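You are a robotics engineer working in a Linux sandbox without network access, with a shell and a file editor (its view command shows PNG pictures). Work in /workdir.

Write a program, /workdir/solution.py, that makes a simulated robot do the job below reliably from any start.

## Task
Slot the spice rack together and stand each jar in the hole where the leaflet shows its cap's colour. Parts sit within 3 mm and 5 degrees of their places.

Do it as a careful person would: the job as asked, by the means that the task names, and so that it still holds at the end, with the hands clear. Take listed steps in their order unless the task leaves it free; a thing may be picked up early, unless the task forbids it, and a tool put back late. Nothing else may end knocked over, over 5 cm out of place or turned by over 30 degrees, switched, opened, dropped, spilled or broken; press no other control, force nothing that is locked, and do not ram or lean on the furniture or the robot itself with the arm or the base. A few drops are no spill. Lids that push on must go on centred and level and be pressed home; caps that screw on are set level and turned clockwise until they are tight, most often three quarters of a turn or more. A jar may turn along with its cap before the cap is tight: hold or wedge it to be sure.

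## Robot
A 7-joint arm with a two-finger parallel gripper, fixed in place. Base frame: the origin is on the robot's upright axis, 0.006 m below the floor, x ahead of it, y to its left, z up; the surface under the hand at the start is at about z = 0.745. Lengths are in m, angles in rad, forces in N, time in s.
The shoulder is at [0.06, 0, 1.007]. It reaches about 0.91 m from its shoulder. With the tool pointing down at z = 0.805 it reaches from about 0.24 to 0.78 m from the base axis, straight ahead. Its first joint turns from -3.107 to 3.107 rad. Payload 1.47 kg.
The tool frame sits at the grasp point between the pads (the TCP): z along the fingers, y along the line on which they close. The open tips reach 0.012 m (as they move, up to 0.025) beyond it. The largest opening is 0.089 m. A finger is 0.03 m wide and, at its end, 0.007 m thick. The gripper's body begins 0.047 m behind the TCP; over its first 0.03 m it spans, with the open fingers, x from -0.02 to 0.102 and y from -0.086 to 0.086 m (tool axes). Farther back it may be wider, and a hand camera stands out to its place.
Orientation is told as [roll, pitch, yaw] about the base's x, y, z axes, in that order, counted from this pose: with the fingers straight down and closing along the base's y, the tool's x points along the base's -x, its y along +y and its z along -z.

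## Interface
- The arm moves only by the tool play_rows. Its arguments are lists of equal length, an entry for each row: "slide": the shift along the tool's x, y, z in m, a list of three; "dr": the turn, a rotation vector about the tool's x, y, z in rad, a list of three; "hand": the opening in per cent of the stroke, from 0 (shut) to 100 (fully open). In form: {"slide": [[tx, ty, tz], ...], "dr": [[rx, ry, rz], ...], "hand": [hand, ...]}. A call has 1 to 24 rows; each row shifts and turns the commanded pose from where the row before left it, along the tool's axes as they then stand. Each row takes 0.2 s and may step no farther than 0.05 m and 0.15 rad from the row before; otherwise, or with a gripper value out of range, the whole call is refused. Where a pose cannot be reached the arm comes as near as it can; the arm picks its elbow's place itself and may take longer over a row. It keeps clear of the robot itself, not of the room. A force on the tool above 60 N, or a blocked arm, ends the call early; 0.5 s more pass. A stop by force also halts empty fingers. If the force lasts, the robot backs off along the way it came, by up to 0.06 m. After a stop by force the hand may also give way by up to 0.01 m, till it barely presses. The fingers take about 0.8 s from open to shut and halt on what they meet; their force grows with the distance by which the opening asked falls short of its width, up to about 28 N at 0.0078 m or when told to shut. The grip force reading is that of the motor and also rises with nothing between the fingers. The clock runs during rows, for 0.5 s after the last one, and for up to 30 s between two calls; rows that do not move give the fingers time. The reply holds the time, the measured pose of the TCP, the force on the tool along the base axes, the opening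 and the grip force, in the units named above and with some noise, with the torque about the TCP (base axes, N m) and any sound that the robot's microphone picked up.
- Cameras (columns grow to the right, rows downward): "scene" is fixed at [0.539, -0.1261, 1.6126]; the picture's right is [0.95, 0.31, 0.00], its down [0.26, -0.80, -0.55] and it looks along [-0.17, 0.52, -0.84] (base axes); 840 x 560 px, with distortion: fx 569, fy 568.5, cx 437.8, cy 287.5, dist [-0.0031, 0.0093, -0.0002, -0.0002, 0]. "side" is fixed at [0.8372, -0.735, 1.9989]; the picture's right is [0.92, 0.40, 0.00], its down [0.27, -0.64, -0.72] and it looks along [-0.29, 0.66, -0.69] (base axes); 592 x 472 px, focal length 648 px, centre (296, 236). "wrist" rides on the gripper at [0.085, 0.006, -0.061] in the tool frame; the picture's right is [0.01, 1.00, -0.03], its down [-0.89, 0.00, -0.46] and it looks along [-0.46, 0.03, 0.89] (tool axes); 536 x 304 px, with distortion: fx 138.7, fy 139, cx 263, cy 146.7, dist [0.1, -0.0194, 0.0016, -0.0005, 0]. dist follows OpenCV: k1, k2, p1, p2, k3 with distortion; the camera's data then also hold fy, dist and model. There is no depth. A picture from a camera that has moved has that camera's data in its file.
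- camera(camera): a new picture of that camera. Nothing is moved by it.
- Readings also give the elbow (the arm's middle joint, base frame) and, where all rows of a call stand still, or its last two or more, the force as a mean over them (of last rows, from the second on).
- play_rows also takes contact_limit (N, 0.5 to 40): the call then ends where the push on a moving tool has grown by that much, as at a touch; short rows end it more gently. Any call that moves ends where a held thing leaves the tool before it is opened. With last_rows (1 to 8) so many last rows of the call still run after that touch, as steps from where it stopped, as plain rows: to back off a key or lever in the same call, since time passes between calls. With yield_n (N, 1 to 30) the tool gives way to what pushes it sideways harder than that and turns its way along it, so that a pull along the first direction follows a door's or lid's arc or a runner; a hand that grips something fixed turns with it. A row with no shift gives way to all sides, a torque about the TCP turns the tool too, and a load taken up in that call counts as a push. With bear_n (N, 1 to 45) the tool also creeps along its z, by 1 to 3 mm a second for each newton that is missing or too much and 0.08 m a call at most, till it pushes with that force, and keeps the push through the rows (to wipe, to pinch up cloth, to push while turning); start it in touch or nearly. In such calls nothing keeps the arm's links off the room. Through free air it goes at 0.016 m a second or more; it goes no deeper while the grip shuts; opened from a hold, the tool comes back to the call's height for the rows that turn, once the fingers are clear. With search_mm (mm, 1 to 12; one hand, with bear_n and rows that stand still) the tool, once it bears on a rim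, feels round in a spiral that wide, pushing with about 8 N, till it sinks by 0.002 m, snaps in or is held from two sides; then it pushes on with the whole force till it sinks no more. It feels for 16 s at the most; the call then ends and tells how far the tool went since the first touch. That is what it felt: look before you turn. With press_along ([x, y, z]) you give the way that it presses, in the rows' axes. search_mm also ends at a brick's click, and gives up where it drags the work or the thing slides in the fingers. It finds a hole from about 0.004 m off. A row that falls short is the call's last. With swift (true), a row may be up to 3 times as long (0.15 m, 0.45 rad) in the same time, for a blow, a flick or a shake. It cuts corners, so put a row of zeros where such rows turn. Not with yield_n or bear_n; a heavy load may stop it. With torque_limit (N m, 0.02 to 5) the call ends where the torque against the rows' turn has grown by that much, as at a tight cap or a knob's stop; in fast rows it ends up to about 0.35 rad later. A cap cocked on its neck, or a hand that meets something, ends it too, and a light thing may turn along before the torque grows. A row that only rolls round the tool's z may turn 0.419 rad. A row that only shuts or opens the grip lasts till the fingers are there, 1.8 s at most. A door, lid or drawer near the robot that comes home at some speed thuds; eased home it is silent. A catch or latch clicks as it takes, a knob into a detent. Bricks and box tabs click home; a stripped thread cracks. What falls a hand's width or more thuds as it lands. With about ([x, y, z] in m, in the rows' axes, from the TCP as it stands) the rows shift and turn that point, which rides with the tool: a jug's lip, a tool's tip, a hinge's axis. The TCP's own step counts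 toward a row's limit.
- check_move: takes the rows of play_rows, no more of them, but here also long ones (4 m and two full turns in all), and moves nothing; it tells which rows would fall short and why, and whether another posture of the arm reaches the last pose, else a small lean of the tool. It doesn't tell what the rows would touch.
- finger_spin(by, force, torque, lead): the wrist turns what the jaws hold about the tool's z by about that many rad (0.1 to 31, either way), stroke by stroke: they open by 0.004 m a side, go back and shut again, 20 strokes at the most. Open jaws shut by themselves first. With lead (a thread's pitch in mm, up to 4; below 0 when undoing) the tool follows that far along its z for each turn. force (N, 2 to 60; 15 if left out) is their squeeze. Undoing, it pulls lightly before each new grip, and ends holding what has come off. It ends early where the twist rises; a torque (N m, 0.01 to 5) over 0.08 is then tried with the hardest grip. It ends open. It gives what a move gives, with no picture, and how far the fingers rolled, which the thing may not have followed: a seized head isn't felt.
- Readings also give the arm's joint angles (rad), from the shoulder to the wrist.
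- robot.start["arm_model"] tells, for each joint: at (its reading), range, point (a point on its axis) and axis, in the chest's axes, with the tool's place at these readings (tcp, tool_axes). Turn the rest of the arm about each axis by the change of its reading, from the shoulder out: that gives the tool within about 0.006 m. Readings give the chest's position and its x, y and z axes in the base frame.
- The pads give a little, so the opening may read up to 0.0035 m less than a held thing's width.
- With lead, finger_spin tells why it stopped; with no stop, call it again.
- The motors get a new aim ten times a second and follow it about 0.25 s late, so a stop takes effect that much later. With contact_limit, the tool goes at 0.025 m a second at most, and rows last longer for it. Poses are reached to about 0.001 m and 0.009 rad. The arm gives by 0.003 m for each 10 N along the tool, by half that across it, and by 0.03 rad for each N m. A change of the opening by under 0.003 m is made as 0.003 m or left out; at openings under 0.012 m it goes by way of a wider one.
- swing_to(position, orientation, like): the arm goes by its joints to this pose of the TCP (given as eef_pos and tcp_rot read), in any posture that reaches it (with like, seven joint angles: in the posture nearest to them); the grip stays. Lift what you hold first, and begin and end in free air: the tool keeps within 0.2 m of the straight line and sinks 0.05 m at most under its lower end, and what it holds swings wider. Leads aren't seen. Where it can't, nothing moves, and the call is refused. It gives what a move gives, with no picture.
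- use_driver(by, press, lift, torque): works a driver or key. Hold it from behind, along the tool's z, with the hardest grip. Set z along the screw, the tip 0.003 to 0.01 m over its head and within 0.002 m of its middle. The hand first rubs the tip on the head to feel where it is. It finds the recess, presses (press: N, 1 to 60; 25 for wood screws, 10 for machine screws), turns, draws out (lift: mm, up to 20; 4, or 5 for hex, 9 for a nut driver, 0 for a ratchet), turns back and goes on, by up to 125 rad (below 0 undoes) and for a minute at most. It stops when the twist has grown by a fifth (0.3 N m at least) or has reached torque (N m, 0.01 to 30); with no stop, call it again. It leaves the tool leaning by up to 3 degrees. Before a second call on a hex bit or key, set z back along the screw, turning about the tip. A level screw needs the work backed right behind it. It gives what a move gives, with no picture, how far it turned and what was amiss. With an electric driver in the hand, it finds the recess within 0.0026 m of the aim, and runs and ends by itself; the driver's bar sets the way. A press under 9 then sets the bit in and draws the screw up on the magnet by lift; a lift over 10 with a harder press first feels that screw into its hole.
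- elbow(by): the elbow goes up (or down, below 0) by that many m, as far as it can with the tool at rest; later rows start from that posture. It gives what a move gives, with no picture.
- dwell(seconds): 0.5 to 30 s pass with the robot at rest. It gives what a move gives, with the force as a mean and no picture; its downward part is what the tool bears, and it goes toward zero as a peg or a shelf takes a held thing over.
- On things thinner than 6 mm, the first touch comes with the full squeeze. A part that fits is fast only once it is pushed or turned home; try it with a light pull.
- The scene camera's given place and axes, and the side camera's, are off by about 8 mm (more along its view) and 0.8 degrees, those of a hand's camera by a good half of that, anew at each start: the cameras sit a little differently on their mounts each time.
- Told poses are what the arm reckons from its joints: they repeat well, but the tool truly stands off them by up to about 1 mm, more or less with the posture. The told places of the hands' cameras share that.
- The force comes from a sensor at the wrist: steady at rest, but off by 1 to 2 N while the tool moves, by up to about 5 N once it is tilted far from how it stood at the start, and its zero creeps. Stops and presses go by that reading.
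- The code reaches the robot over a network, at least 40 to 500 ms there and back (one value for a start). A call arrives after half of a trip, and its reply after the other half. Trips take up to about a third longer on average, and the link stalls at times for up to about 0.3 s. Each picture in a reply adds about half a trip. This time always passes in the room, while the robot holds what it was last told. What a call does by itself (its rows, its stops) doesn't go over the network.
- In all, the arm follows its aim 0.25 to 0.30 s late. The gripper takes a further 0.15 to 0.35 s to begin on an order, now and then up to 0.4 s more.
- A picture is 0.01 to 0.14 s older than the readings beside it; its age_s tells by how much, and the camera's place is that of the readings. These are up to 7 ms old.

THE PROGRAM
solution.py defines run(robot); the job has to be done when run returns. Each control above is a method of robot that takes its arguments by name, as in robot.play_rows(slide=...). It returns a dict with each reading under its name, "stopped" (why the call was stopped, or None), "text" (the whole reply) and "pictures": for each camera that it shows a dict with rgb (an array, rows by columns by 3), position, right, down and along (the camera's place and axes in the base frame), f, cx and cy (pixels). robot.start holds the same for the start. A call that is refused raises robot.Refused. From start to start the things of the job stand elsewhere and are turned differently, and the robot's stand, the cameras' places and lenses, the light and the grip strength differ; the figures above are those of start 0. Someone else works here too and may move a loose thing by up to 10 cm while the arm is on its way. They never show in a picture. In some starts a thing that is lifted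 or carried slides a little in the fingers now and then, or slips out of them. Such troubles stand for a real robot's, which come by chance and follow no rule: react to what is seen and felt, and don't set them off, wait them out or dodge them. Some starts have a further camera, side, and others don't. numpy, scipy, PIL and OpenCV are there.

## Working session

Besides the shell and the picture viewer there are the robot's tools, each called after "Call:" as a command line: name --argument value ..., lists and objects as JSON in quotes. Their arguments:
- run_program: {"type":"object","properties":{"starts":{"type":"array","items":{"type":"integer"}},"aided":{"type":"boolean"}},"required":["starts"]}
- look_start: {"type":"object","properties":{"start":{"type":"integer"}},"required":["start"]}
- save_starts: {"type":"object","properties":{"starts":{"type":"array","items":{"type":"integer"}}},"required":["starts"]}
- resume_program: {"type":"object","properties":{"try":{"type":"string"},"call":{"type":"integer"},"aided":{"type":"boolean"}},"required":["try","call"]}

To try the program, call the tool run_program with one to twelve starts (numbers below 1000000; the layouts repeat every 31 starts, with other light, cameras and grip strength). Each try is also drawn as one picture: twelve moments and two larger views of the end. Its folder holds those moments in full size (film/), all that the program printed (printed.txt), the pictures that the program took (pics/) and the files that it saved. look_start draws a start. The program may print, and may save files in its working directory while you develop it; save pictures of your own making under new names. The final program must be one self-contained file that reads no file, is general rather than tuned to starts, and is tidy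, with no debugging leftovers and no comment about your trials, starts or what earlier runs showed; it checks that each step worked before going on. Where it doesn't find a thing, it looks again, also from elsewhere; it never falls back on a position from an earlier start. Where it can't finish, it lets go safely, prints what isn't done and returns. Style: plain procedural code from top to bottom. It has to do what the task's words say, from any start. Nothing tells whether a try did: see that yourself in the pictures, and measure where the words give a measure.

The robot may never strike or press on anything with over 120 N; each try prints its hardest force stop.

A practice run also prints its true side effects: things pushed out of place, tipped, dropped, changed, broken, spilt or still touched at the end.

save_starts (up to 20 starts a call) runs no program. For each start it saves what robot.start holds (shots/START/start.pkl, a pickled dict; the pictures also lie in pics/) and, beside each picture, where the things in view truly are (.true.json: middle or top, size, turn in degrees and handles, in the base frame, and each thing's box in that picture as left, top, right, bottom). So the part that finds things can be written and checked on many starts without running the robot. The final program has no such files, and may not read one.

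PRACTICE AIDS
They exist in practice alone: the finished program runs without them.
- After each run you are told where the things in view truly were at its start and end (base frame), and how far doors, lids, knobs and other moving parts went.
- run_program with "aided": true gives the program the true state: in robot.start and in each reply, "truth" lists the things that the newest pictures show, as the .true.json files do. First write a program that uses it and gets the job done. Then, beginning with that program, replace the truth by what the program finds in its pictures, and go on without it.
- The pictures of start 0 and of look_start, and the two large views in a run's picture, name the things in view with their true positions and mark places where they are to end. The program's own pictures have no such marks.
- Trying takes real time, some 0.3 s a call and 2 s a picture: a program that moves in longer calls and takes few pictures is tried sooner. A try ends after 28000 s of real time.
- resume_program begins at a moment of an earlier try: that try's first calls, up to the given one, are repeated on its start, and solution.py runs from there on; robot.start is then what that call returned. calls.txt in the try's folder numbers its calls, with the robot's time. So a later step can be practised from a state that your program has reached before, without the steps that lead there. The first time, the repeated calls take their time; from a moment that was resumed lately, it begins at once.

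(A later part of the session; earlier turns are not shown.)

```bash
cd /workdir; cat src/c_search.py src/d_motion.py
```

```text
# ---------------------------------------------------------------- colours
# A tone is a hue and its spread in degrees, a saturation, and a brightness against the table's.

CAPS = {"red": (-1, 9, 0.6, 0.9), "orange": (25, 9, 0.62, 1.15), "yellow": (57, 9, 0.68, 1.1),
        "green": (132, 20, 0.45, 0.75), "teal": (193, 10, 0.6, 0.9), "blue": (224, 9, 0.63, 1.0),
        "purple": (260, 11, 0.53, 0.85), "pink": (320, 18, 0.3, 1.1), "brown": (20, 12, 0.4, 0.55),
        "black": (0, 1000, 0.13, 0.35)}
TONES = {"dark wood": (26, 10, 0.42, 0.72), "light wood": (38, 9, 0.42, 0.72), **CAPS}


def tone_misfit(colours, tone):
    """How far a grid of colours lies from a tone, in squared spreads."""
    hue, saturation, value = cv2.split(cv2.cvtColor(np.asarray(colours, np.float32), cv2.COLOR_RGB2HSV))
    return (((hue - tone[0] + 180) % 360 - 180) ** 2 / tone[1] ** 2
            + ((saturation - tone[2]) / 0.17) ** 2 + (np.log(value / tone[3]) / 0.4) ** 2)


def coloured_points(kind):
    """Points on a thing's skin that bear its colour, in its own millimetres."""
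    half = SHAPES[kind]["half"][2]
    if kind == "jar":
        layers = [(circle(0, 0, 14), half), (circle(0, 0, JAR_RADIUS), half - CAP_HEIGHT / 2)]
    else:
        layers = [(SHAPES[kind]["inner"][::7], z) for z in (-half, half)]
    return np.vstack([np.c_[points, np.full(len(points), z)] for points, z in layers])


def colours_of(w, shots, thing):
    """The colours that the pictures show on a board or a cap; white if they show none of it."""
    points = outward(thing["pose"], coloured_points(thing["kind"]) * w["mm"])
    return np.vstack([colours_at(w, shot, points[in_sight(w, shot, thing, points)]) for shot in shots] + [np.ones(3)])


# ---------------------------------------------------------------- searching the table

CELL = 0.003
UPRIGHT_MAP, TONE_MAP = 16, 17
ENOUGH = {"foot": 0.55, "holder": 0.45, "shelf": 0.4, "side": 0.35, "riser": 0.4, "jar": 0.4, "plan": 0.6}
RESTS = {"foot": [(FLAT, FOOT_HEIGHT / 2)],
         "holder": [(FLAT, TRAY + BATTEN + BOARD / 2), (FLAT, BOARD)],
         "shelf": [(FLAT, TRAY + BATTEN + BOARD / 2), (FLAT, BOARD)],
         "side": [(ON_EDGE, TRAY + SIDE_HEIGHT / 2), (FLAT, TRAY), (FACE_DOWN, TRAY)],
         "riser": [(ON_EDGE, TRAY + RISER_HEIGHT / 2), (FLAT, TRAY)],
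         "jar": [(FLAT, (TRAY + JAR_HEIGHT) / 2), (ON_EDGE, TRAY / 2 + JAR_RADIUS)]}


def clear_of_robot(w, shot):
    """A quarter-size mask of where the robot does not block a picture."""
    if "clear" not in shot:
        rows, columns = np.mgrid[:shot["image"].shape[0]:4, :shot["image"].shape[1]:4]
        far = camera_pose(w, shot)[:3, 3] + 1.5 * sight_lines(w, shot, np.c_[columns.ravel(), rows.ravel()])
        shot["clear"] = cv2.erode(1 - behind_robot(w, shot, far).reshape(rows.shape).astype(np.float32), None)
    return shot["clear"]


def layer_maps(w, shots, grid, tone):
    """What the pictures together show on a level grid: level edges of 16 directions, upright edges, a tone."""
    level, upright, toned, count = 0, 0, 0, 0.15 * len(shots)
    for shot in shots:
        pixels = project(w, shot, grid)
        seen = cv2.erode(in_picture(shot, pixels) * sample(clear_of_robot(w, shot), pixels / 4), None)
        colours = sample(cv2.GaussianBlur(shot["image"], (0, 0), 0.8), pixels)
        channels = cv2.transform(colours, TO_EDGE_CHANNELS)
        runs = (cv2.Sobel(channels, -1, 0, 1) - 1j * cv2.Sobel(channels, -1, 1, 0)) ** 2
        runs = seen * runs.sum(2) / (np.abs(runs).sum(2) + 0.06)
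        away = (grid - camera_pose(w, shot)[:3, 3]) @ [1, 1j, 0]
        level = level + runs
        upright = upright + (runs * np.conj(away) / (away + 1e-9)).real
        toned = toned + 2 * seen * np.exp(-tone_misfit(colours, tone) / 4)
        count = count + seen
    maps = [(level * np.exp(-1j * k * np.pi / 8)).real for k in range(16)] + [upright, toned]
    maps = [(summed / count).astype(np.float32) for summed in maps]
    return [edges - 0.7 * cv2.GaussianBlur(edges, (0, 0), 4) for edges in maps[:-1]] + maps[-1:]


def template(w, kind, attitude):
    """A thing's telltale points about its middle, the directions of its edges there, and the maps they belong in."""
    shape = SHAPES[kind]
    if kind == "jar":
        edges, tangents = jar_edges(attitude[2] * 1e4 + 0.1)[:2]
        core = np.c_[circle(0, 0, 6), np.full(32, (JAR_HEIGHT - CAP_HEIGHT) / 2)]
    else:
        edges = np.c_[shape["rim"], np.full(len(shape["rim"]), attitude[2, 2] * shape["half"][2])]
        tangents = np.cross(UP, np.c_[shape["normals"], np.zeros(len(edges))])
        core = coloured_points(kind) * [1, 1, 0]
    edges, tangents, core = edges @ attitude.T, tangents @ attitude.T, core @ attitude.T
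    steep = np.abs(tangents[:, 2])
    use = np.flatnonzero(((steep < 0.3) | (steep > 0.85)) & (edges[:, 2] > -25))
    use = use[::1 + len(use) // 100]
    core = core[np.linspace(0, len(core) - 1, len(use) // 2).astype(int)]
    return (np.vstack([edges[use], core]) * w["mm"], np.r_[bearing(tangents[use].T), np.zeros(len(core))],
            np.r_[UPRIGHT_MAP * (steep[use] > 0.85), np.full(len(core), TONE_MAP)])


def likely_poses(w, shots, thing, attitude, middle, span):
    """Poses of one attitude, level with a middle and within a span of it, ranked by how well a thing matches."""
    points, runs, fixed_maps = template(w, thing["kind"], attitude)
    spacing = np.where(fixed_maps, 0.016, 0.002)
    layers = np.round(np.round(points[:, 2] / spacing) * spacing, 3)
    border = int(np.linalg.norm(points[:, :2], axis=1).max() / CELL) + 1
    line = np.arange(-border - span // CELL, border + span // CELL + 1) * CELL
    grid = middle + np.stack(np.meshgrid(line, line, 0.0), -1)[:, :, 0]
    maps = {z: layer_maps(w, shots, grid + z * UP, TONES[thing["tone"]]) for z in set(layers)}
    size = len(line) - 2 * border
    best, best_yaw = np.full((size, size), -np.inf, np.float32), np.zeros((size, size))
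    for yaw in np.arange(0, 2 * np.pi, 1.6 / border):
        cells = border + np.round(points @ turn(yaw * UP).T / CELL).astype(int)
        numbers = np.where(fixed_maps, fixed_maps, np.round((runs + yaw) * 16 / np.pi).astype(int) % 16)
        score = np.zeros_like(best)
        for (x, y, _), z, number in zip(cells, layers, numbers):
            score += maps[z][number][y:y + size, x:x + size]
        best_yaw[score > best] = yaw
        best = np.maximum(best, score)
    peaks = sorted(map(tuple, np.argwhere(best == ndimage.maximum_filter(best, 7))), key=lambda peak: -best[peak])
    return [frame(grid[y + border, x + border], turn(best_yaw[y, x] * UP) @ attitude) for y, x in peaks[:40]]


def overlaps(w, thing, pose):
    """Whether a thing at this pose would share its room with one that is known."""
    shape = SHAPES[thing["kind"]]
    flat = shape["inner"]
    points = outward(pose, np.vstack([np.c_[flat, np.full(len(flat), z * shape["half"][2])]
                                      for z in (-0.7, 0, 0.7)]) * w["mm"])
    return any(np.mean(distance_to(w, other, points) < 0.001) > 0.08
               for other in w["things"] if other is not thing and other["pose"] is not None)


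def shows_holes(w, shots, board):
    """Whether a board that has just been fitted fits about as well with a holder's round holes."""
    as_fitted = dict(board)
    board["kind"] = "holder"
    fit(w, shots, [([board], RESTING)], (2, 1))
    support = board["support"]
    board.update(as_fitted)
    return support > 0.8 * board["support"]


def merit(w, shots, thing):
    """How well a thing that has just been fitted is borne out by its edges and, away from glare, by its colour."""
    if thing["kind"] == "shelf" and thing["home"] is None and shows_holes(w, shots, thing):
        return 0.0
    misfit = np.percentile(tone_misfit([colours_of(w, shots, thing)], TONES[thing["tone"]]), 30)
    return thing["support"] * np.exp(-misfit / 30)


def best_match(w, shots, thing, poses, stiffness):
    """Fit a thing from each of several poses; gives the best merit and its pose."""
    trials = [(0, None)]
    for pose in poses:
        thing["pose"] = pose
        fit(w, shots, [([thing], stiffness)], (6, 4, 2, 1))
        if not overlaps(w, thing, thing["pose"]):
            trials.append((merit(w, shots, thing), thing["pose"]))
    thing["pose"] = None
    trace("match", thing["name"], np.round([t[0] for t in trials[1:]], 2))
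    return max(trials, key=lambda trial: trial[0])


def match_at_rest(w, shots, thing, rest, middle, span, count):
    """The best merit and pose among some likely places of a thing that rests in one way."""
    attitude, height = rest
    poses = likely_poses(w, shots, thing, attitude, np.r_[middle[:2], w["table"] + height * w["mm"]], span)
    poses = [pose for pose in poses if not overlaps(w, thing, pose)][:count]
    if thing["kind"] == "jar" and attitude is ON_EDGE:
        poses = [pose @ frame(z * UP, way) for pose in poses for way in (FLAT, FACE_DOWN) for z in (-0.01, 0, 0.01)]
    return best_match(w, shots, thing, poses, RESTING if rest is RESTS[thing["kind"]][0] else TUMBLED)


def search(w, shots, things, middle, span):
    """Find those of the things whose places are unknown, the plain cases first."""
    for demand, rests, count in [(1.35, 1, 3), (1.35, 3, 6), (1.0, 3, 8)]:
        for thing in things:
            if thing["pose"] is None:
                matches = [match_at_rest(w, shots, thing, rest, middle, span, count)
                           for rest in RESTS[thing["kind"]][:rests]]
                found, pose = max(matches, key=lambda match: match[0])
                thing["pose"] = pose if found > demand * ENOUGH[thing["kind"]] else None
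        sort_out_caps(w, shots, [thing for thing in things if thing["kind"] == "jar"])


def sort_out_caps(w, shots, jars):
    """Share out the places found among the jars so that the caps' colours agree best."""
    found = [jar for jar in jars if jar["pose"] is not None]
    if found:
        colours = [[np.median(colours_of(w, shots, jar), axis=0) for jar in found]]
        poses = [jar["pose"] for jar in found]
        pairs = dict(zip(*linear_sum_assignment([tone_misfit(colours, TONES[jar["tone"]])[0] for jar in jars])))
        for i, jar in enumerate(jars):
            jar["pose"] = poses[pairs[i]] if i in pairs else None


def view_middle(w, shot):
    """The point at the table's height on which a camera is aimed."""
    camera = camera_pose(w, shot)
    return camera[:3, 3] + camera[:3, 2] * (w["table"] - camera[2, 3]) / camera[2, 2]


def spot_foot(w, shot):
    """The pose at which one picture alone shows the rack's foot, and the kit's scale with it; None if it does not."""
    foot = dict(w["foot"])
    alone = dict(w, things=[foot])
    middle = view_middle(w, shot) + FOOT_HEIGHT / 2 * MM * UP
    span = 0.35 * np.linalg.norm(middle - shot["told"][:3, 3])
    trials = []
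    for scale in np.linspace(0.85, 1.15, 10):
        alone["mm"] = scale * MM
        poses = likely_poses(alone, [shot], foot, FLAT, middle, span)
        trials.append(best_match(alone, [shot], foot, poses[:2], RESTING) + (alone["mm"],))
    found, pose, scale = max(trials, key=lambda trial: trial[0])
    trace("spot", "foot", [found])
    return (pose, scale) if found > ENOUGH["foot"] else None


def calibrate(w, shots):
    """Fit the foot, the kit's scale and the cameras' mounts to pictures of the foot from all round."""
    spots = [(shot, spot_foot(w, shot)) for shot in shots]
    spots = [(shot, *spot) for shot, spot in spots if spot]
    agreeing = max(([spot for spot in spots if apart(spot[1], pose) < 0.05 and spot[1][:3, 0] @ pose[:3, 0] > 0.99]
                    for _, pose, _ in spots), key=len, default=[])
    if len(agreeing) < 5:
        return False
    foot = w["foot"]
    foot["pose"], w["mm"] = agreeing[0][1], np.median([scale for _, _, scale in agreeing])
    for shot, pose, scale in agreeing:
        seen = inverse(camera_pose(w, shot)) @ pose
        seen[:3, 3] *= w["mm"] / scale
        shot["drift"] = inverse(camera_pose(w, shot)) @ foot["pose"] @ inverse(seen)
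    fit(w, [shot for shot, _, _ in agreeing], [([foot], leeway([20] * 3, [0.02, 0.02, 5]))], (4, 4, 3, 2, 1.5), CAMERAS, True)
    w["table"] = foot["pose"][2, 3] - FOOT_HEIGHT / 2 * w["mm"]
    trace("cal", "agree", [len(agreeing) / 100, foot["support"]])
    return foot["support"] > ENOUGH["foot"]


def read_leaflet(w, shots):
    """Find the leaflet's plan; gives the cap's colour for each hole, or None if it cannot be read for sure."""
    plan = dict(kind="plan", name="plan", tone="light wood", pose=None)
    paper = dict(w, mm=MM, things=w["things"] + [plan])
    middle = np.r_[w["foot"]["pose"][:2, 3], w["table"] + PLAN_HEIGHT * MM]
    poses = [pose for pose in likely_poses(paper, shots, plan, LEANING, middle, 0.45)
             if all(distance_to(w, thing, pose[:3, 3]) > 0.03 for thing in w["things"]
                    if thing["pose"] is not None and thing["kind"] != "jar")]
    found, plan["pose"] = best_match(paper, shots, plan, poses[:5], RESTING)
    if found < ENOUGH["plan"]:
        return None
    fit(paper, shots, [([plan], TUMBLED)], (3, 2, 1.5, 1), scale=True)
    w["leaflet"]["pose"] = plan["pose"] @ frame(PLAN_TO_MIDDLE * paper["mm"])
    colours = []
    for spots in [circle(*dot, 4) for dot in DOTS] + [oblong(0, 0, 142, 60)]:
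        points = outward(plan["pose"], np.c_[spots, np.ones(len(spots))] * paper["mm"])
        seen = np.vstack([colours_at(w, shot, points[in_sight(paper, shot, plan, points)]) for shot in shots])
        if len(seen) < 2 * len(spots):
            return None
        colours.append(np.median(seen, axis=0))
    dots = 1.5 * np.array(colours[:-1]) / colours[-1]  # against the paper; print is duller than the caps
    misfits = np.array([tone_misfit([dots], tone)[0] for tone in CAPS.values()]).T
    holes, caps = linear_sum_assignment(misfits)
    return [list(CAPS)[cap] for cap in caps] if misfits[holes, caps].max() < 9 else None


# ---------------------------------------------------------------- moving the arm

AIM_SLACK = np.array([0.6 * MM] * 3 + [0.3 * DEG] * 3)

# A wall cabinet hangs over the back of the table: its underside above the table, and how far its front lies behind
# the rack's foot at the least, and behind the leaflet.
CABINET_HEIGHT = 0.55
CABINET_BEHIND = {"foot": 0.1, "leaflet": -0.14}


def facing(heading, pitch=0.0):
    """Tool axes with the fingers down and the camera's side to a heading; the pitch leans the fingers that way."""
    return turn(heading * UP) @ FACE_DOWN @ turn([0, pitch, 0])


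def to_polar(pose):
    """A tool pose as azimuth, radius and height about the shoulder, heading against that azimuth, and lean."""
    axes, out = pose[:3, :3] @ FACE_DOWN, pose[:3, 3] - SHOULDER
    heading = np.arctan2(axes[1, 0] - axes[0, 1], axes[0, 0] + axes[1, 1])
    return np.r_[bearing(out), np.hypot(out[0], out[1]), pose[2, 3], wrap(heading - bearing(out)),
                 rotvec(turn(-heading * UP) @ axes)]
< truncated lines 283-301 >
... end[:3, 3] - start[:3, 3]
    shares = np.linspace(0, 1, 2 + int(max(np.linalg.norm(shift), 0.25 * np.linalg.norm(swing)) / stride))[1:]
    return [frame(start[:3, 3] + share * shift, turn(share * swing) @ start[:3, :3]) for share in shares]


def note_reply(w, reply, aim):
    """Keep the readings and the commanded pose, and notice a load that is gone."""
    w["now"], tool = reply, tool_pose(reply)
    ahead = np.clip(np.r_[aim[:3, 3] - tool[:3, 3], rotvec(aim @ inverse(tool))], -AIM_SLACK, AIM_SLACK)
    w["aim"] = frame(tool[:3, 3] + ahead[:3], turn(ahead[3:]) @ tool[:3, :3])
    load = w["held"]
    if load is not None:
        load["pose"] = tool @ w["grip"]
        if reply["gripper_width"] < 1.5 * MM or "left the tool" in (reply["stopped"] or ""):
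            load["pose"] = w["held"] = None
            raise RuntimeError(f"the {load['name']} has slipped out of the fingers")


def play(w, poses, **options):
    """Run the tool through poses and let it settle. Gives False if the robot stopped on the way."""
    poses = poses + poses[-1:] * 2
    for first in range(0, len(poses), 24):
        rows = poses[first:first + 24]
        steps = [inverse(a) @ b for a, b in zip([w["aim"]] + rows, rows)]
        reply = w["robot"].play_rows(slide=[step[:3, 3].tolist() for step in steps],
                                     dr=[rotvec(step).tolist() for step in steps],
                                     hand=[100 * float(w["opening"] / WIDEST)] * len(rows), **options)
        note_reply(w, reply, rows[-1])
        if reply["stopped"] or apart(w["aim"], rows[-1]) > 0.01:
            return False
    return True


def move(w, poses):
    """Run the tool through poses in free air; if it is stopped, it backs off along the way that it came."""
    poses = [w["aim"]] + [pose for a, b in zip([w["aim"]] + poses, poses) for pose in straight(a, b, 0.036)]
    if not play(w, poses[1:]):
        why = w["now"]["stopped"] or "out of reach"
        reached = np.argmin([apart(pose, w["aim"]) for pose in poses])
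        play(w, straight(w["aim"], poses[max(reached - 1, 0)]))
        raise RuntimeError(f"the arm did not get where it was sent ({why})")


def creep(w, goal, push):
    """Go slowly towards a pose. Gives False if something pushes back with that many newtons first."""
    return play(w, straight(w["aim"], goal, 0.004), contact_limit=push)


def rise(w, height):
    move(w, [eased(w, pose) for pose in straight(w["aim"], shifted(w["aim"], height * UP), 0.015)])


def set_jaws(w, opening):
    w["opening"] = min(opening, WIDEST)
    play(w, [w["aim"]])


def obstacles(w, but=None):
    return [thing for thing in w["things"] + [w["leaflet"]]
            if thing["pose"] is not None and thing is not w["held"] and thing is not but]


def room(w, things, points, radii=0.0):
    """The least distance of points, or of balls round them, from things; no more than 5 cm is told."""
    low, high = points.min(0), points.max(0)
    gaps = [0.05]
    for thing in things:
        place, size = thing["pose"][:3, 3], np.abs(thing["pose"][:3, :3]) @ SHAPES[thing["kind"]]["half"] * w["mm"]
        if np.all(np.abs(np.clip(place, low, high) - place) < size + np.max(radii) + 0.05):
            gaps.append(np.min(distance_to(w, thing, points) - radii))
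    return min(gaps)


def mind_cabinet(w, kind, pose):
    """Set the wall cabinet's lower front edge by where the foot or the leaflet is seen."""
    along = pose[:3, 0] * np.copysign(1, cross(pose[:3, 0], pose[:3, 3])[2])
    level = frame(np.r_[pose[:2, 3], w["table"]], turn(bearing(along) * UP))
    w["cabinet"] = level @ frame([0, CABINET_BEHIND[kind], CABINET_HEIGHT])


def headroom(w, tool):
    """How far the arm stays under the wall cabinet, or under a steep slope in front of it, at a tool pose."""
    centres, radii = arm_balls(tool, posture(tool)[0])
    x, y, z = inward(w["cabinet"], centres).T
    return np.min(1.5 * np.maximum(-y - 0.1 * np.abs(x) - radii, 0) - z - radii)


def links_clear(w, things, tool):
    """Whether the arm's links keep well clear of the table, the cabinet and things at a tool pose."""
    centres, radii = arm_balls(tool, posture(tool)[0])
    lowest = (centres[:, 2] - radii)[np.hypot(*(centres - SHOULDER).T[:2]) > 0.15]
    return room(w, things, centres, radii) > 0.005 and np.all(lowest > w["table"] + 0.02) and headroom(w, tool) >= 0


def at_ease(tool):
    """Whether the arm takes a tool pose away from its limits and from a straight wrist."""
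    _, stretch, bend, twist = posture(tool)
    heading = to_polar(tool)[3]
    return 0.19 < stretch < FULL_STRETCH and bend > 0.15 and abs(heading + wrap(twist - heading)) < 2.97


def eased(w, tool):
    """A tool pose in free air, drawn in, leant or lowered until the arm gets there with its wrist bent and free."""
    for count in range(100):
        _, stretch, bend, _ = posture(tool)
        inwards = unit((SHOULDER - tool[:3, 3]) * [1, 1, 0])
        lean = 1.5 * DEG * cross(UP, inwards)
        if stretch > FULL_STRETCH + 0.002:
            tool = shifted(tool, 0.003 * inwards)
        elif bend < 0.12:
            tool = turned(tool, -lean, tool[:3, 3])
        elif headroom(w, tool) >= 0:
            break
        elif count < 14 and bend > 0.3:
            tool = turned(tool, lean, tool[:3, 3])
        else:
            tool = shifted(tool, -0.003 * UP)
    return tool


def over_jars(w):
    """A height that clears a jar wherever it may have been put."""
    return w["table"] + (TRAY + JAR_HEIGHT) * w["mm"] + 0.015


def travel(w, goal):
    """Go to a tool pose in free air: up, across at the least height that clears everything, and down."""
    things, body = obstacles(w), hand_points(w["now"]["gripper_width"], 0.012)
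    if w["held"] is not None:
        body = np.vstack([body, outward(w["grip"], surface_points(w, w["held"]["kind"]))])
    start = w["aim"]
    for height in max(start[2, 3], goal[2, 3]) + np.arange(0, 0.3, 0.01):
        first, last = [shifted(pose, (height - pose[2, 3]) * UP) for pose in (start, goal)]
        across = arc(first, last)
        if all(outward(pose, body)[:, 2].min() > over_jars(w) and room(w, things, outward(pose, body)) > 0.018
               and links_clear(w, things, pose) for pose in (eased(w, pose) for pose in [first] + across)):
            way = straight(start, first) + [first] + across + [last] + straight(last, goal)
            move(w, [eased(w, pose) for pose in way])
            if abs(w["now"]["joint angles"][2]) > 0.6:
                trace("elbow", w["now"]["joint angles"])
                note_reply(w, w["robot"].elbow(by=0.1), w["aim"])
                trace("  now", w["now"]["joint angles"])
            return
    raise RuntimeError("there is no free way for the arm")


def stand_back(w):
    """Go to a pose that leaves the table in view, and unwind the arm's joints there."""
    azimuth = to_polar(w["aim"])[0]
    travel(w, from_polar(azimuth, 0.33, 1.08, 0))
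    if np.abs(w["now"]["joint angles"][2::2]).max() > 0.5:
        with contextlib.suppress(w["robot"].Refused):
            reply = w["robot"].swing_to(position=w["now"]["eef_pos"], orientation=w["now"]["tcp_rot"],
                                        like=[azimuth, -0.5, 0, 2.2, 0, 1.4, 0])
            note_reply(w, reply, tool_pose(reply))


# ---------------------------------------------------------------- looking

ROUND_THE_FOOT = [(2.3, 0, 0.24), (1.5, 0.45, 0.26), (1.2, -0.1, 0.23), (0, 0.3, 0.26),
                  (0, -0.1, 0.23), (-1.2, -0.1, 0.23), (-1.5, 0.45, 0.26), (-2.3, 0, 0.24)]
OVER_THE_TABLE = [(0.27, -0.1, 0), (0.25, 0.08, 0), (0, -0.14, 0), (-0.28, -0.06, 0)]
ROUND_THE_TABLE = [(-0.3, -0.2, 0), (-0.25, 0.15, 0), (0.08, 0.2, 0), (0.33, 0.2, 0), (0.33, -0.2, 0), (0, -0.25, 0)]


def look(w, cameras=CAMERAS):
    return [make_shot(w, name, w["robot"].camera(camera=name)["pictures"][name]) for name in cameras]


def look_at(w, point, heading, pitch, height, cameras=("wrist",)):
    """Take pictures with the hand's camera aimed at a point from a height, or from as near there as the arm gets."""
    axes = facing(bearing(point - SHOULDER) + heading, pitch)
    sight = axes @ w["sight"]
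    polar = to_polar(frame(point + sight * height / sight[2] - axes @ CAMERA_IN_TOOL, axes))
    polar[1] = max(polar[1], 0.33)
    hand = hand_points(WIDEST, 0.012)
    for back in np.arange(0, polar[1] - 0.325, 0.01):
        tool = from_polar(*polar + [0, -back, 0.3 * back, 0, 0, 0, 0])
        if (posture(tool)[1] < FULL_STRETCH - 0.01 and headroom(w, tool) > 0
                and room(w, obstacles(w), outward(tool, hand)) > 0.025):
            break
    if w["held"] is None:
        w["opening"] = WIDEST
    travel(w, tool)
    return look(w, cameras)


def find_foot(w):
    """Find the rack's foot roughly, first from the fixed camera, then from the hand's."""
    shot = make_shot(w, "scene", w["robot"].start["pictures"]["scene"])
    w["middle"] = view_middle(w, shot)
    for heading in (None, 0.0, 1.2, -1.2):
        if heading is None:
            stand_back(w)
        for shot in look(w, ["scene"]) if heading is None else look_at(w, w["middle"], heading, 0.3, 0.42, CAMERAS):
            spot = spot_foot(w, shot)
            if spot:
                w["middle"] = spot[0][:3, 3]
                mind_cabinet(w, "foot", spot[0])
                return
    raise RuntimeError("the rack's foot is not to be seen")


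def beds(w):
    """Level places on the trays under the flat boards, the most central first."""
    boards = [thing["pose"] for thing in obstacles(w) if thing["kind"] in ("shelf", "holder")]
    spots = [pose @ frame(np.array([x, 0, -BOARD / 2 - BATTEN]) * w["mm"]) for pose in boards for x in (0, -50, 50)]
    return sorted(spots, key=lambda spot: sum(apart(spot, other) for other in boards))


def survey(w):
    """Look at the table from all round: fit the cameras, find all things and read the leaflet."""
    for thing in w["things"]:
        thing["pose"] = None
    find_foot(w)
    shots = look(w, ["scene"])
    for heading, pitch, height in ROUND_THE_FOOT:
        shots += look_at(w, w["middle"], heading, pitch, height)
    if not calibrate(w, shots):
        raise RuntimeError("the pictures of the rack's foot do not agree")
    for tour, span in [(OVER_THE_TABLE, 0.45), (ROUND_THE_TABLE, 0.55)]:
        for point in outward(w["foot"]["pose"], tour):
            shots += look_at(w, point, 0, 0.25, 0.32)
        search(w, shots, w["things"], w["middle"], span)
        fit(w, shots, [([thing], RESTING) for thing in obstacles(w, w["leaflet"])], (2, 1.5, 1, 1), CAMERAS, True)
        w["table"] = w["foot"]["pose"][2, 3] - FOOT_HEIGHT / 2 * w["mm"]
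        w["order"] = read_leaflet(w, shots)
        if w["order"]:
            mind_cabinet(w, "leaflet", w["leaflet"]["pose"])
        trace("survey", w["order"], [thing["name"] for thing in w["things"] if thing["pose"] is None], w["mm"])
        if w["order"] and all(thing["pose"] is not None for thing in w["things"]):
            break
    if w["order"] is None:
        raise RuntimeError("the leaflet's plan cannot be read")
    w["beds"] = beds(w)


def rack(w):
    """The foot and the boards that have been slotted into it."""
    return [thing for thing in w["things"] if thing["home"] is not None and thing["kind"] != "jar"]


def racked_jars(w):
    return [thing for thing in w["things"] if thing["home"] is not None and thing["kind"] == "jar"]


def loose(w):
    return [thing for thing in w["things"] if thing["home"] is None and thing is not w["held"]]


def refit(w, shots, things, stiffness, guesses=(), reaches=(6, 4, 2, 1)):
    """Fit a rigid group anew, from where it is and from further guesses of its first thing's pose.

    Gives False, and leaves the group as it was, if the pictures do not bear it out.
    """
    before = [thing["pose"] for thing in things]
    best, best_poses = 0.8, before
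    for guess in [before[0], *guesses]:
        for thing, pose in zip(things, before):
            thing["pose"] = guess @ inverse(before[0]) @ pose
        fit(w, shots, [(things, stiffness)], reaches)
        found = np.average([merit(w, shots, thing) / ENOUGH[thing["kind"]] for thing in things],
                           weights=[thing["shown"] + 1 for thing in things])
        trace("refit", things[0]["name"], round(found, 2), [thing["shown"] for thing in things], np.round((inverse(before[0]) @ things[0]["pose"])[:3, 3] / MM, 1), np.round(rotvec(inverse(before[0]) @ things[0]["pose"]) / DEG, 1)) if guess is before[0] or found > best + 0.1 else 0
        doubt = 0.1 if best_poses is before else 0.05 + 2 / np.sqrt(1 + sum(thing["shown"] for thing in things))
        if found > best + doubt:
            best, best_poses = found, [thing["pose"] for thing in things]
    for thing, pose in zip(things, best_poses):
        thing["pose"] = frame(pose[:3, 3], turn(rotvec(pose)))
    return best_poses is not before


def is_gone(w, shots, thing):
    """Whether pictures that show a thing's place plainly do not show the thing there."""
    pose = thing["pose"]
    fit(w, shots, [([thing], leeway([0.3] * 3, [0.1] * 3))], (2, 1.5))
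    found, thing["pose"] = merit(w, shots, thing), pose
    trace("gone?", thing["name"], round(found, 2), thing["shown"]) if found < 0.3 and thing["shown"] > 40 else 0
    return thing["shown"] > 50 and found < 0.4 * ENOUGH[thing["kind"]]


def follow_rack(w, shots):
    """Measure where the rack now stands; the jars in it go along. Gives False if it is not seen."""
    foot, before = w["foot"], w["foot"]["pose"]
    if not refit(w, shots, rack(w), LEVEL) or foot["support"] < 0.65:
        guesses = likely_poses(w, shots, foot, FLAT, before[:3, 3], 0.13)[:6]
        if not refit(w, shots, rack(w), LEVEL, [pose @ twin for pose in guesses for twin in (np.eye(4), HALF_TURN)]):
            return False
    for jar in racked_jars(w):
        jar["pose"] = foot["pose"] @ inverse(before) @ jar["pose"]
    return True


def look_round(w, point):
    """Look at a point from several sides and find anew every loose thing that is not where it was."""
    stand_back(w)
    shots = look(w, ["scene"])
    point = np.r_[point[:2], w["table"]]
    tours = [[(point, heading, pitch, 0.3) for heading, pitch in [(-1.5, 0), (0, 0.1), (0, 0.5), (1.5, 0)]],
             [(spot, 0, 0.25, 0.34) for spot in outward(w["foot"]["pose"], OVER_THE_TABLE)],
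             [(spot, 0, 0.25, 0.3) for spot in outward(w["foot"]["pose"], ROUND_THE_TABLE)]]
    for tour in tours:
        for view in tour:
            shots += look_at(w, *view)
        follow_rack(w, shots)
        for thing in loose(w):
            if thing["pose"] is not None and not refit(w, shots, [thing], RESTING) and thing["shown"] > 60:
                thing["pose"] = None
        search(w, shots, [thing for thing in loose(w) if thing["pose"] is None], w["middle"], 0.5)
        if all(thing["pose"] is not None for thing in loose(w)):
            return
```

```bash
cd /workdir; cat src/e_task.py
```

```text
# ---------------------------------------------------------------- choosing a grasp

AMPLE = 0.005
RELEASE = 0.005

# How each thing stands, its width between the jaws, and where it is pinched: ahead, height, the fingers' pitch.
BY_THE_EDGES = (FLAT, 54, [(x, 2, pitch) for pitch in (0, 15) for x in (26, 0, -26, 45, -45)])
GRASPS = {
    "side": (ON_EDGE, BOARD, [(x, z, pitch) for x, z, pitches in [(27, 20, (0, 20, -20, 35)), (-25, -18, (0, 15))]
                              for pitch in pitches]),
    "riser": (ON_EDGE, BOARD, [(x, 12, pitch) for pitch in (0, 20, -20) for x in (26, 0, -26)]),
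    "shelf": BY_THE_EDGES,
    "holder": BY_THE_EDGES,
    "jar": (FLAT, 2 * CAP_RADIUS, [(0, 18, 0), (0, 36, 0), (0, 39, 0), (0, 31, 20), (0, 31, -20), (0, 31, 35),
                                   (0, 31, 45), (4, 15, -45), (4, 15, -30), (-2, 15, 65), (0, 31, 55),
                                   (0, 0, -90), (0, 0, 90), (2, 0, -65), (-2, 0, 115)]),
}


def twins(kind):
    """The turns after which a thing looks the same."""
    if kind == "jar":
        return [frame(axes=turn(angle * DEG * UP)) for angle in range(0, 360, 10)]
    half_turns = [] if kind == "side" else np.eye(3) * np.pi
    return [np.eye(4)] + [frame(axes=turn(vector)) for vector in half_turns]


def grasp_styles(w, kind):
    """Ways to hold a thing, the best first: its pose in the tool frame, and its width between the jaws."""
    upright, width, spots = GRASPS[kind]
    width *= w["mm"]
    pinch = frame((tip_reach(width) - 0.01) * UP)
    tools = [frame(np.array([x, 0, z]) * w["mm"], facing(heading, pitch * DEG))
             for x, z, pitch in spots for heading in ([0, np.pi] if kind == "side" else [0])]
    return [(pinch @ inverse(tool) @ frame(axes=upright), width) for tool in tools]


def height_range(w, kind, pose):
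    heights = outward(pose, surface_points(w, kind))[:, 2]
    return heights.min(), heights.max()


def best_hold(w, thing, poses, style, slack):
    """Of the tool poses that hold a thing in one style at one of some poses, a roomy one: (room, tool pose)."""
    grip, width = style
    things, hand = obstacles(w, thing), np.vstack([hand_points(width), hand_points(min(width + slack, WIDEST))])
    best = (-1.0, None)
    for pose in poses:
        floor = min(height_range(w, thing["kind"], pose)[0], w["table"] + TRAY * w["mm"])
        for tool in sorted(pose @ twins(thing["kind"]) @ inverse(grip), key=lambda tool: -tool[:2, 0] @ tool[:2, 3]):
            cost = 0.0002 * wrap(bearing(tool[:, 0]) - bearing(tool[:, 3])) ** 2 + 0.01 * abs(tool[2, 1])
            if tool[2, 2] > 0 or abs(tool[2, 1]) > 0.4 or best[0] > 0.012 - cost:
                continue
            if all(at_ease(at) and links_clear(w, things, at) for at in (tool, shifted(tool, 0.1 * UP))):
                points = outward(tool, hand)
                gap = min(room(w, things, points), room(w, things, points + 0.02 * UP),
                          3 * (points[:, 2].min() - floor), 0.012)
                best = max(best, (gap - cost, tool), key=lambda hold: hold[0])
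        if best[0] > AMPLE:
            break
    return best


def ways_to_leave(w, thing, goals, least_room):
    """The styles of grasp that can leave a thing at one of some poses: (rank, style, room, tool pose)."""
    ways = [(rank, style, *best_hold(w, thing, goals, style, RELEASE))
            for rank, style in enumerate(grasp_styles(w, thing["kind"]))]
    return [way for way in ways if way[2] > least_room]


def choose_grasp(w, thing, pose, ways):
    """How best to take a thing from a pose so as to leave it in one of some ways; None if it cannot be done."""
    best, best_worth = None, -1.0
    for rank, style, gap_there, leave in ways:
        for slack in (0.02, 0.008):
            cost = 0.0004 * rank + 0.002 * thing["tried"].count(rank) - 0.02 * slack
            if min(1.5 * gap_there, AMPLE) - cost > best_worth:
                gap, take = best_hold(w, thing, [pose], style, slack)
                worth = min(gap, 1.5 * gap_there, AMPLE) - cost
                if gap > 0 and worth > best_worth:
                    best = dict(thing=thing, rank=rank, grip=style[0], width=style[1], slack=slack, take=take, leave=leave)
                    best_worth = worth
                    trace("note", best, gap=gap, there=gap_there)
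    return best


def resting_poses(w, thing, attitude):
    """Poses of one attitude in which a thing can be left for a while: on the foot, or where a flat board lay."""
    spots, things = w["beds"], obstacles(w, thing)
    if thing["kind"] in ("side", "riser"):
        spots = [home_pose(w, frame([x, -15, FOOT_HEIGHT / 2])) for x in (0, -50, 50)]
        things = [other for other in things if other is not w["foot"]]
    height = -height_range(w, thing["kind"], frame(axes=attitude))[0]
    yaws = [0] if attitude is FLAT else np.arange(0, 2 * np.pi, np.pi / 6)
    poses = [spot @ frame(height * UP, turn(yaw * UP) @ attitude) for spot in spots for yaw in yaws]
    return [pose for pose in poses if room(w, things, outward(pose, surface_points(w, thing["kind"]))) > 0.015]


def plan_move(w, thing, goal):
    """How to bring a thing to a goal, or else to a stop where it can be gripped anew; None if there is no way."""
    ways = ways_to_leave(w, thing, [goal], -0.001)
    plan = choose_grasp(w, thing, thing["pose"], ways)
    if plan:
        return dict(plan, direct=True)
    for attitude, _ in RESTS[thing["kind"]][:2]:
        stops = [pose for pose in resting_poses(w, thing, attitude) if choose_grasp(w, thing, pose, ways)]
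        ways = ways_to_leave(w, thing, stops, 0.003)
        plan = choose_grasp(w, thing, thing["pose"], ways)
        if plan:
            return dict(plan, direct=False)
    return None


# ---------------------------------------------------------------- taking and placing

PECKS = [0.36 * MM * np.sqrt(k) * np.array([np.cos(2.4 * k), np.sin(2.4 * k), 0]) for k in range(18)]


def nearest_twin(kind, pose, like):
    """The pose, turned without changing its looks so as to lie as nearly like another as it can."""
    if kind == "jar":
        axes = pose[:3, :3].T @ like[:3, :3]
        return pose @ frame(axes=turn(np.arctan2(axes[1, 0] - axes[0, 1], axes[0, 0] + axes[1, 1]) * UP))
    return max((pose @ twin for twin in twins(kind)), key=lambda twin: np.sum(twin[:3, :3] * like[:3, :3]))


def pick_up(w, plan):
    """Grip a thing and lift it clear, making sure from above and from between the fingers that it is still there."""
    thing, width = plan["thing"], plan["width"]
    kind, name = thing["kind"], thing["name"]
    tips = outward(plan["take"], hand_points(width))[:, 2].min()
    w["opening"] = min(width + plan["slack"], WIDEST)
    hover = max(height_range(w, kind, thing["pose"])[1] + 0.025, over_jars(w)) - tips
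    travel(w, shifted(plan["take"], hover * UP))
    shots = look(w)
    if not refit(w, shots, [thing], LEVEL):
        raise RuntimeError(f"the {name} is not where it was")
    for other in loose(w):
        if other["pose"] is not None and apart(other["pose"], thing["pose"]) < 0.25 and is_gone(w, shots, other):
            raise RuntimeError(f"the {other['name']} is not where it was")
    thing["pose"] = thing["taken from"] = nearest_twin(kind, thing["pose"], plan["take"] @ plan["grip"])
    tool = thing["pose"] @ inverse(plan["grip"])
    above = shifted(tool, (hover - 0.01) * UP)
    if not play(w, straight(w["aim"], above, 0.005) + straight(above, tool, 0.005), contact_limit=3):
        on_ledge = tips < w["table"] + (TRAY + BATTEN) * w["mm"]
        if apart(w["aim"], tool) > (0.008 if on_ledge else 0.002):
            raise RuntimeError(f"the fingers met something on their way to the {name}")
        rise(w, 0.001)
    if is_gone(w, look(w), thing):
        raise RuntimeError(f"the {name} is not between the fingers")
    set_jaws(w, 0)
    trace("gripped", w["now"]["gripper_width"], round(width, 4), w["now"]["ft_force"], w["now"]["moment"])
    if abs(w["now"]["gripper_width"] - width) > 0.0035:
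        set_jaws(w, max(width, w["now"]["gripper_width"]) + plan["slack"])
        raise RuntimeError(f"the fingers did not close on the {name}")
    w["held"], w["grip"] = thing, inverse(tool_pose(w["now"])) @ thing["pose"]
    w["grip"][1, 3] = plan["grip"][1, 3]
    rise(w, 0.04)


def measure_grip(w, shots):
    """See how the load lies in the fingers, where it may have slid or swung. Gives False if it is not seen."""
    tool, load = tool_pose(w["now"]), w["held"]
    guesses = [tool @ frame([x, 0, z], turn([0, swing * DEG, 0])) @ w["grip"]
               for swing in (0, -6, 6, -14, 14) for x in (0, -0.01, 0.01) for z in (0, 0.008)]
    seen = refit(w, shots, [load], leeway([4, 0.3, 4], [0.3, 4, 0.2], tool[:3, :3]), guesses[1:])
    w["grip"] = inverse(tool) @ load["pose"]
    return seen


def let_go(w):
    """Open the jaws a little and draw the hand up and away."""
    load, w["held"] = w["held"], None
    set_jaws(w, w["now"]["gripper_width"] + RELEASE)
    tips = outward(w["aim"], hand_points(w["opening"]))[:, 2].min()
    rise(w, max(height_range(w, load["kind"], load["pose"])[1] + 0.03 - tips, 0.07))


def put_down_here(w):
    """Lower the load until it bears on something, and let go."""
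    drop = height_range(w, w["held"]["kind"], w["held"]["pose"])[0] - w["table"] + 0.005
    creep(w, shifted(w["aim"], -drop * UP), 2)
    let_go(w)


def set_down(w, goal):
    """Leave the load at a pose on a level place."""
    travel(w, shifted(goal, 0.04 * UP) @ inverse(w["grip"]))
    measure_grip(w, look(w))
    goal = nearest_twin(w["held"]["kind"], goal, w["held"]["pose"])
    move(w, straight(w["aim"], shifted(goal, 0.02 * UP) @ inverse(w["grip"])))
    put_down_here(w)


def home_pose(w, home):
    return w["foot"]["pose"] @ frame(home[:3, 3] * w["mm"], home[:3, :3])


def with_ends_shifted(pose, ends, shifts):
    """A pose after two of its points have been shifted, the first as far as their fixed distance allows."""
    before, after = unit(ends[1] - ends[0]), unit(ends[1] + shifts[1] - ends[0] - shifts[0])
    return shifted(turned(pose, np.cross(before, after), ends[1]), shifts[1])


def feel_in(w, goal, ends, offsets, heights, weights):
    """Lower the load's two ends from one pair of heights over their goal to another, with a light touch.

    Where it is stopped, it lifts and tries a little aside, each end by its weight.
    Gives the ends' sideways offsets with which it went in, or None.
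    """
    for peck in PECKS:
        tried = offsets + np.outer(weights, peck)
        above, below = [with_ends_shifted(goal, ends, tried + np.outer(pair, UP)) @ inverse(w["grip"])
                        for pair in heights]
        move(w, straight(w["aim"], above, 0.01))
        went_in = creep(w, below, 1.5)
        trace("peck", went_in, np.round((outward(w["held"]["pose"] @ inverse(goal), ends) - ends) @ w["foot"]["pose"][:3, :3] / MM, 1).tolist(), w["now"]["ft_force"], w["now"]["moment"])
        if went_in:
            return tried
    return None


def side_offset(w, point):
    """How far the rack's side nearest to a point stands or leans off its place there."""
    side = min((part for part in rack(w) if part["kind"] == "side"),
               key=lambda part: np.linalg.norm(part["pose"][:3, 3] - point))
    way = w["foot"]["pose"][:3, 0]
    return way * (way @ (outward(side["pose"] @ inverse(home_pose(w, side["home"])), point) - point))


def slot_in(w, goal, depths):
    """Slot the held board home, one end after the other at each depth where it can catch."""
    kind = w["held"]["kind"]
    on_sides = kind in ("shelf", "holder")
    way = goal[:3, 0] * np.copysign(1, goal[:3, 0] @ w["aim"][:3, 0])
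    ends = goal[:3, 3] + np.outer([1, -1], way) * (SIDE_X if on_sides else SHAPES[kind]["half"][0]) * w["mm"]
    ends[:, 2] = height_range(w, kind, goal)[0]
    leans = np.array([side_offset(w, end + depths[0] * UP) if on_sides else np.zeros(3) for end in ends])
    offsets = leans[[0, 0]]
    for depth in depths:
        offsets = feel_in(w, goal, ends, offsets, depth + np.array([[3, 12], [-5, 4]]) * MM, [1, 1])
        if offsets is None:
            return False
        if depth == depths[0]:
            offsets[1] += leans[1] - leans[0]
        offsets = feel_in(w, goal, ends, offsets, depth + np.array([[-5, 3], [-8, -5]]) * MM, [0, 1])
        if offsets is None:
            return False
        offsets -= np.outer(offsets @ way, way) * on_sides
    return press_home(w, with_ends_shifted(goal, ends, offsets))


def stand_in(w, goal, depths):
    """Stand the held jar in its hole."""
    ends = goal[:3, 3] + np.outer([1, -1], goal[:3, 0])
    offsets = feel_in(w, goal, ends, np.zeros((2, 3)), depths[0] + np.array([[4, 4], [-8, -8]]) * MM, [2, 2])
    return offsets is not None and press_home(w, shifted(goal, offsets[0]))


def press_home(w, goal):
    """Lower the load until it bears; gives whether that is at its goal."""
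    for push in (3, 6):
        creep(w, shifted(goal, -0.005 * UP) @ inverse(w["grip"]), push)
        trace("down", np.round((w["held"]["pose"] - goal)[:3, 3] / MM, 1), w["now"]["ft_force"], w["now"]["moment"])
        if w["held"]["pose"][2, 3] < goal[2, 3] + (0.007 if w["held"]["kind"] == "jar" else 0.004):
            return True
    return False


def put_in(w, home, depths, like):
    """Bring the load over its place in the rack, see exactly how both lie, lower it in and let go."""
    load = w["held"]
    for gap in (0.03, 0.05, 0.04):
        goal = nearest_twin(load["kind"], home_pose(w, home), like)
        travel(w, shifted(goal, (depths[0] + gap) * UP) @ inverse(w["grip"]))
        shots = look(w)
        if measure_grip(w, shots) and follow_rack(w, shots) and apart(goal, home_pose(w, home)) < 0.01:
            goal = nearest_twin(load["kind"], home_pose(w, home), load["pose"])
            if (stand_in if load["kind"] == "jar" else slot_in)(w, goal, depths):
                let_go(w)
                return
    raise RuntimeError(f"the {load['name']} does not go in")


def in_place(w, thing, home):
    """Whether a thing, as last seen, sits at a place in the rack."""
    goal = nearest_twin(thing["kind"], home_pose(w, home), thing["pose"])
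    trace("sits", thing["name"], np.round((thing["pose"] - goal)[:3, 3] @ w["foot"]["pose"][:3, :3] / MM, 1), np.round(rotvec(thing["pose"] @ inverse(goal)) @ w["foot"]["pose"][:3, :3] / DEG, 1)) if apart(thing["pose"], goal) < 0.03 else 0
    return apart(thing["pose"], goal) < 0.003 and np.linalg.norm(rotvec(thing["pose"] @ inverse(goal))) < 4 * DEG


def sits_well(w, shots, thing, home):
    """Whether the pictures show a thing at a place in the rack."""
    return refit(w, shots, [thing], leeway([1, 1, 2], [1, 1, 1]), reaches=(4, 2, 1.5, 1)) and in_place(w, thing, home)


def look_at_rack(w):
    shots = [look_at(w, outward(w["foot"]["pose"], [x, 0, 0.04]), 0, 0.1, 0.21)[0] for x in (-0.1, 0.1)]
    return shots + look(w, ["scene"])


def check_placed(w, thing, home):
    """Make sure that a thing that has just been let go sits at its place, and count it to the rack."""
    shots = look(w) if thing["kind"] == "jar" else look_at_rack(w)
    if not (follow_rack(w, shots) and sits_well(w, shots, thing, home)):
        for heading in (-1.4, 1.4):
            shots += look_at(w, thing["pose"][:3, 3], heading, 0, 0.2)
        if not (follow_rack(w, shots) and sits_well(w, shots, thing, home)):
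            raise RuntimeError(f"the {thing['name']} does not sit well")
    thing["home"] = home
    for part in rack(w)[1:] if thing["kind"] != "jar" else []:
        guess, part["pose"] = part["pose"], home_pose(w, part["home"])
        if part["kind"] == "side":
            refit(w, shots, [part], leeway([2, 0.2, 0.1], [0.05, 2, 0.2], w["foot"]["pose"][:3, :3]), [guess])


def free_hands(w):
    """Leave whatever is held on a free place, and bring the hand up clear of things."""
    load = w["held"]
    if load is not None:
        poses = [pose for attitude, _ in RESTS[load["kind"]] for pose in resting_poses(w, load, attitude)]
        gap, tool = best_hold(w, load, poses, (w["grip"], w["now"]["gripper_width"]), RELEASE)
        set_down(w, tool @ w["grip"] if gap > 0 else load["taken from"])
    rise(w, max(w["table"] + 0.2 - w["aim"][2, 3], 0.005))


# ---------------------------------------------------------------- the job

def steps(w):
    """The leaflet's steps that are still open: what goes where on the foot, and how far above that it can catch."""
    floor = FOOT_HEIGHT / 2 - SLOT_DEPTH
    across = turn(np.pi / 2 * UP) @ ON_EDGE
    far = np.copysign(SIDE_X, w["foot"]["pose"][:3, 0] @ (w["middle"] - SHOULDER))
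    todo = [("side", frame([x, 0, floor + SIDE_HEIGHT / 2], across), [SLOT_DEPTH]) for x in (far, -far)]
    todo += [("riser", frame([0, RISER_Y, floor + RISER_HEIGHT / 2], ON_EDGE), [SLOT_DEPTH]),
             ("shelf", frame([0, ROW_Y, floor + SHELF_SHOULDER + BOARD / 2]),
              [SIDE_HEIGHT - SHELF_SHOULDER, BACK_SHOULDER - SHELF_SHOULDER]),
             ("holder", frame([0, -ROW_Y, floor + FRONT_SHOULDER + BOARD / 2]), [TAB]),
             ("holder", frame([0, ROW_Y, floor + BACK_SHOULDER + BOARD / 2]), [TAB])]
    for colour, (x, y) in zip(w["order"], HOLES):
        bottom = floor + SHELF_SHOULDER + BOARD if y > 0 else FOOT_HEIGHT / 2
        rim = floor + (BACK_SHOULDER if y > 0 else FRONT_SHOULDER) + BOARD
        todo.append((f"{colour} jar", frame([x, y, bottom + JAR_HEIGHT / 2]), [rim - bottom]))
    taken = [thing["home"] for thing in w["things"] if thing["home"] is not None]
    return [step for step in todo if all(apart(step[1], home) > 1 for home in taken)]


def attempt(w, name, home, depths):
    """Make one move with a thing of that name towards a place in the rack. Gives whether it now sits there."""
    things = [thing for thing in loose(w) if thing["name"] == name and thing["pose"] is not None]
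    if not things:
        raise RuntimeError(f"the {name} is not to be seen")
    for thing in things:
        if in_place(w, thing, home):
            thing["home"] = home
            return True
    plans = [plan_move(w, thing, home_pose(w, home)) for thing in things]
    plan = max(filter(None, plans), key=lambda plan: (plan["direct"], to_polar(plan["take"])[1]), default=None)
    trace("plan", name, plan)
    if plan is None:
        raise RuntimeError(f"there is no way to take hold of the {name}")
    thing = plan["thing"]
    thing["tried"].append(plan["rank"])
    pick_up(w, plan)
    if plan["direct"]:
        put_in(w, home, np.array(depths) * w["mm"], plan["leave"] @ plan["grip"])
        check_placed(w, thing, home)
    else:
        set_down(w, plan["leave"] @ plan["grip"])
    return plan["direct"]


def persist(action, w, *details):
    """Try an action up to three times. Gives whether it went through."""
    for _ in range(3):
        try:
            action(w, *details)
            return True
        except (RuntimeError, w["robot"].Refused) as setback:
            print(f"Trying again: {setback}.")
            trace("SETBACK", action.__name__, setback)
    return False


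def do_step(w, name, home, depths):
    """Bring one thing to its place in the rack, looking round and trying again after any setback."""
    for _ in range(8):
        try:
            if attempt(w, name, home, depths):
                return True
        except (RuntimeError, w["robot"].Refused) as setback:
            print(f"Looking again: {setback}.")
            trace("SETBACK", setback)
            where = w["aim"][:3, 3]
            if not persist(free_hands, w):
                return False
            persist(look_round, w, where)
    return False


def inspect(w):
    """Look the rack over; a jar that is not seen at its place counts as loose again."""
    shots = look_at_rack(w)
    for heading in (-1.4, 1.4):
        shots += look_at(w, outward(w["foot"]["pose"], 0.04 * UP), heading, 0, 0.24)
    if not follow_rack(w, shots):
        raise RuntimeError("the rack is not where it was")
    for jar in racked_jars(w):
        if not sits_well(w, shots, jar, jar["home"]) and jar["shown"] > 40:
            print(f"The {jar['name']} does not seem to sit well.")
            jar["home"] = None


def new_world(robot):
    boards = [("foot", "dark wood"), ("side", "light wood"), ("side", "light wood"), ("riser", "light wood"),
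              ("holder", "light wood"), ("holder", "light wood"), ("shelf", "dark wood")]
    things = [dict(kind=kind, name=kind, tone=tone, pose=None, home=None, tried=[]) for kind, tone in boards]
    things += [dict(kind="jar", name=f"{tone} jar", tone=tone, pose=None, home=None, tried=[]) for tone in CAPS]
    things[0]["home"] = np.eye(4)
    tool = tool_pose(robot.start)
    return dict(robot=robot, now=robot.start, aim=tool, opening=WIDEST, held=None, grip=None, mm=MM, table=0.745,
                sight=robot.start["pictures"]["wrist"]["along"] @ tool[:3, :3], middle=tool[:3, 3],
                mount={name: np.eye(4) for name in CAMERAS}, things=things, foot=things[0],
                leaflet=dict(kind="leaflet", pose=None), cabinet=frame(9 * UP), order=None, beds=[])


def run(robot):
    w = new_world(robot)
    if not persist(survey, w):
        print("Not done: the rack and the jars, as the table could not be made out.")
        return
    for _ in range(2):
        for name, home, depths in steps(w):
            if abs(w["now"]["joint angles"][2]) > 0.9 or w["now"]["joint angles"][5] < 0:
                persist(stand_back, w)
            if not do_step(w, name, home, depths) and (w["held"] is not None or "jar" not in name):
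                break
        persist(inspect, w)
        if w["held"] is not None or not steps(w):
            break
    if not persist(free_hands, w) and w["held"] is not None:
        persist(put_down_here, w)
    persist(stand_back, w)
    left = [name for name, _, _ in steps(w)]
    print(f"Not done: {', '.join(left)}." if left else "The rack is built and each jar stands in its hole.")
```

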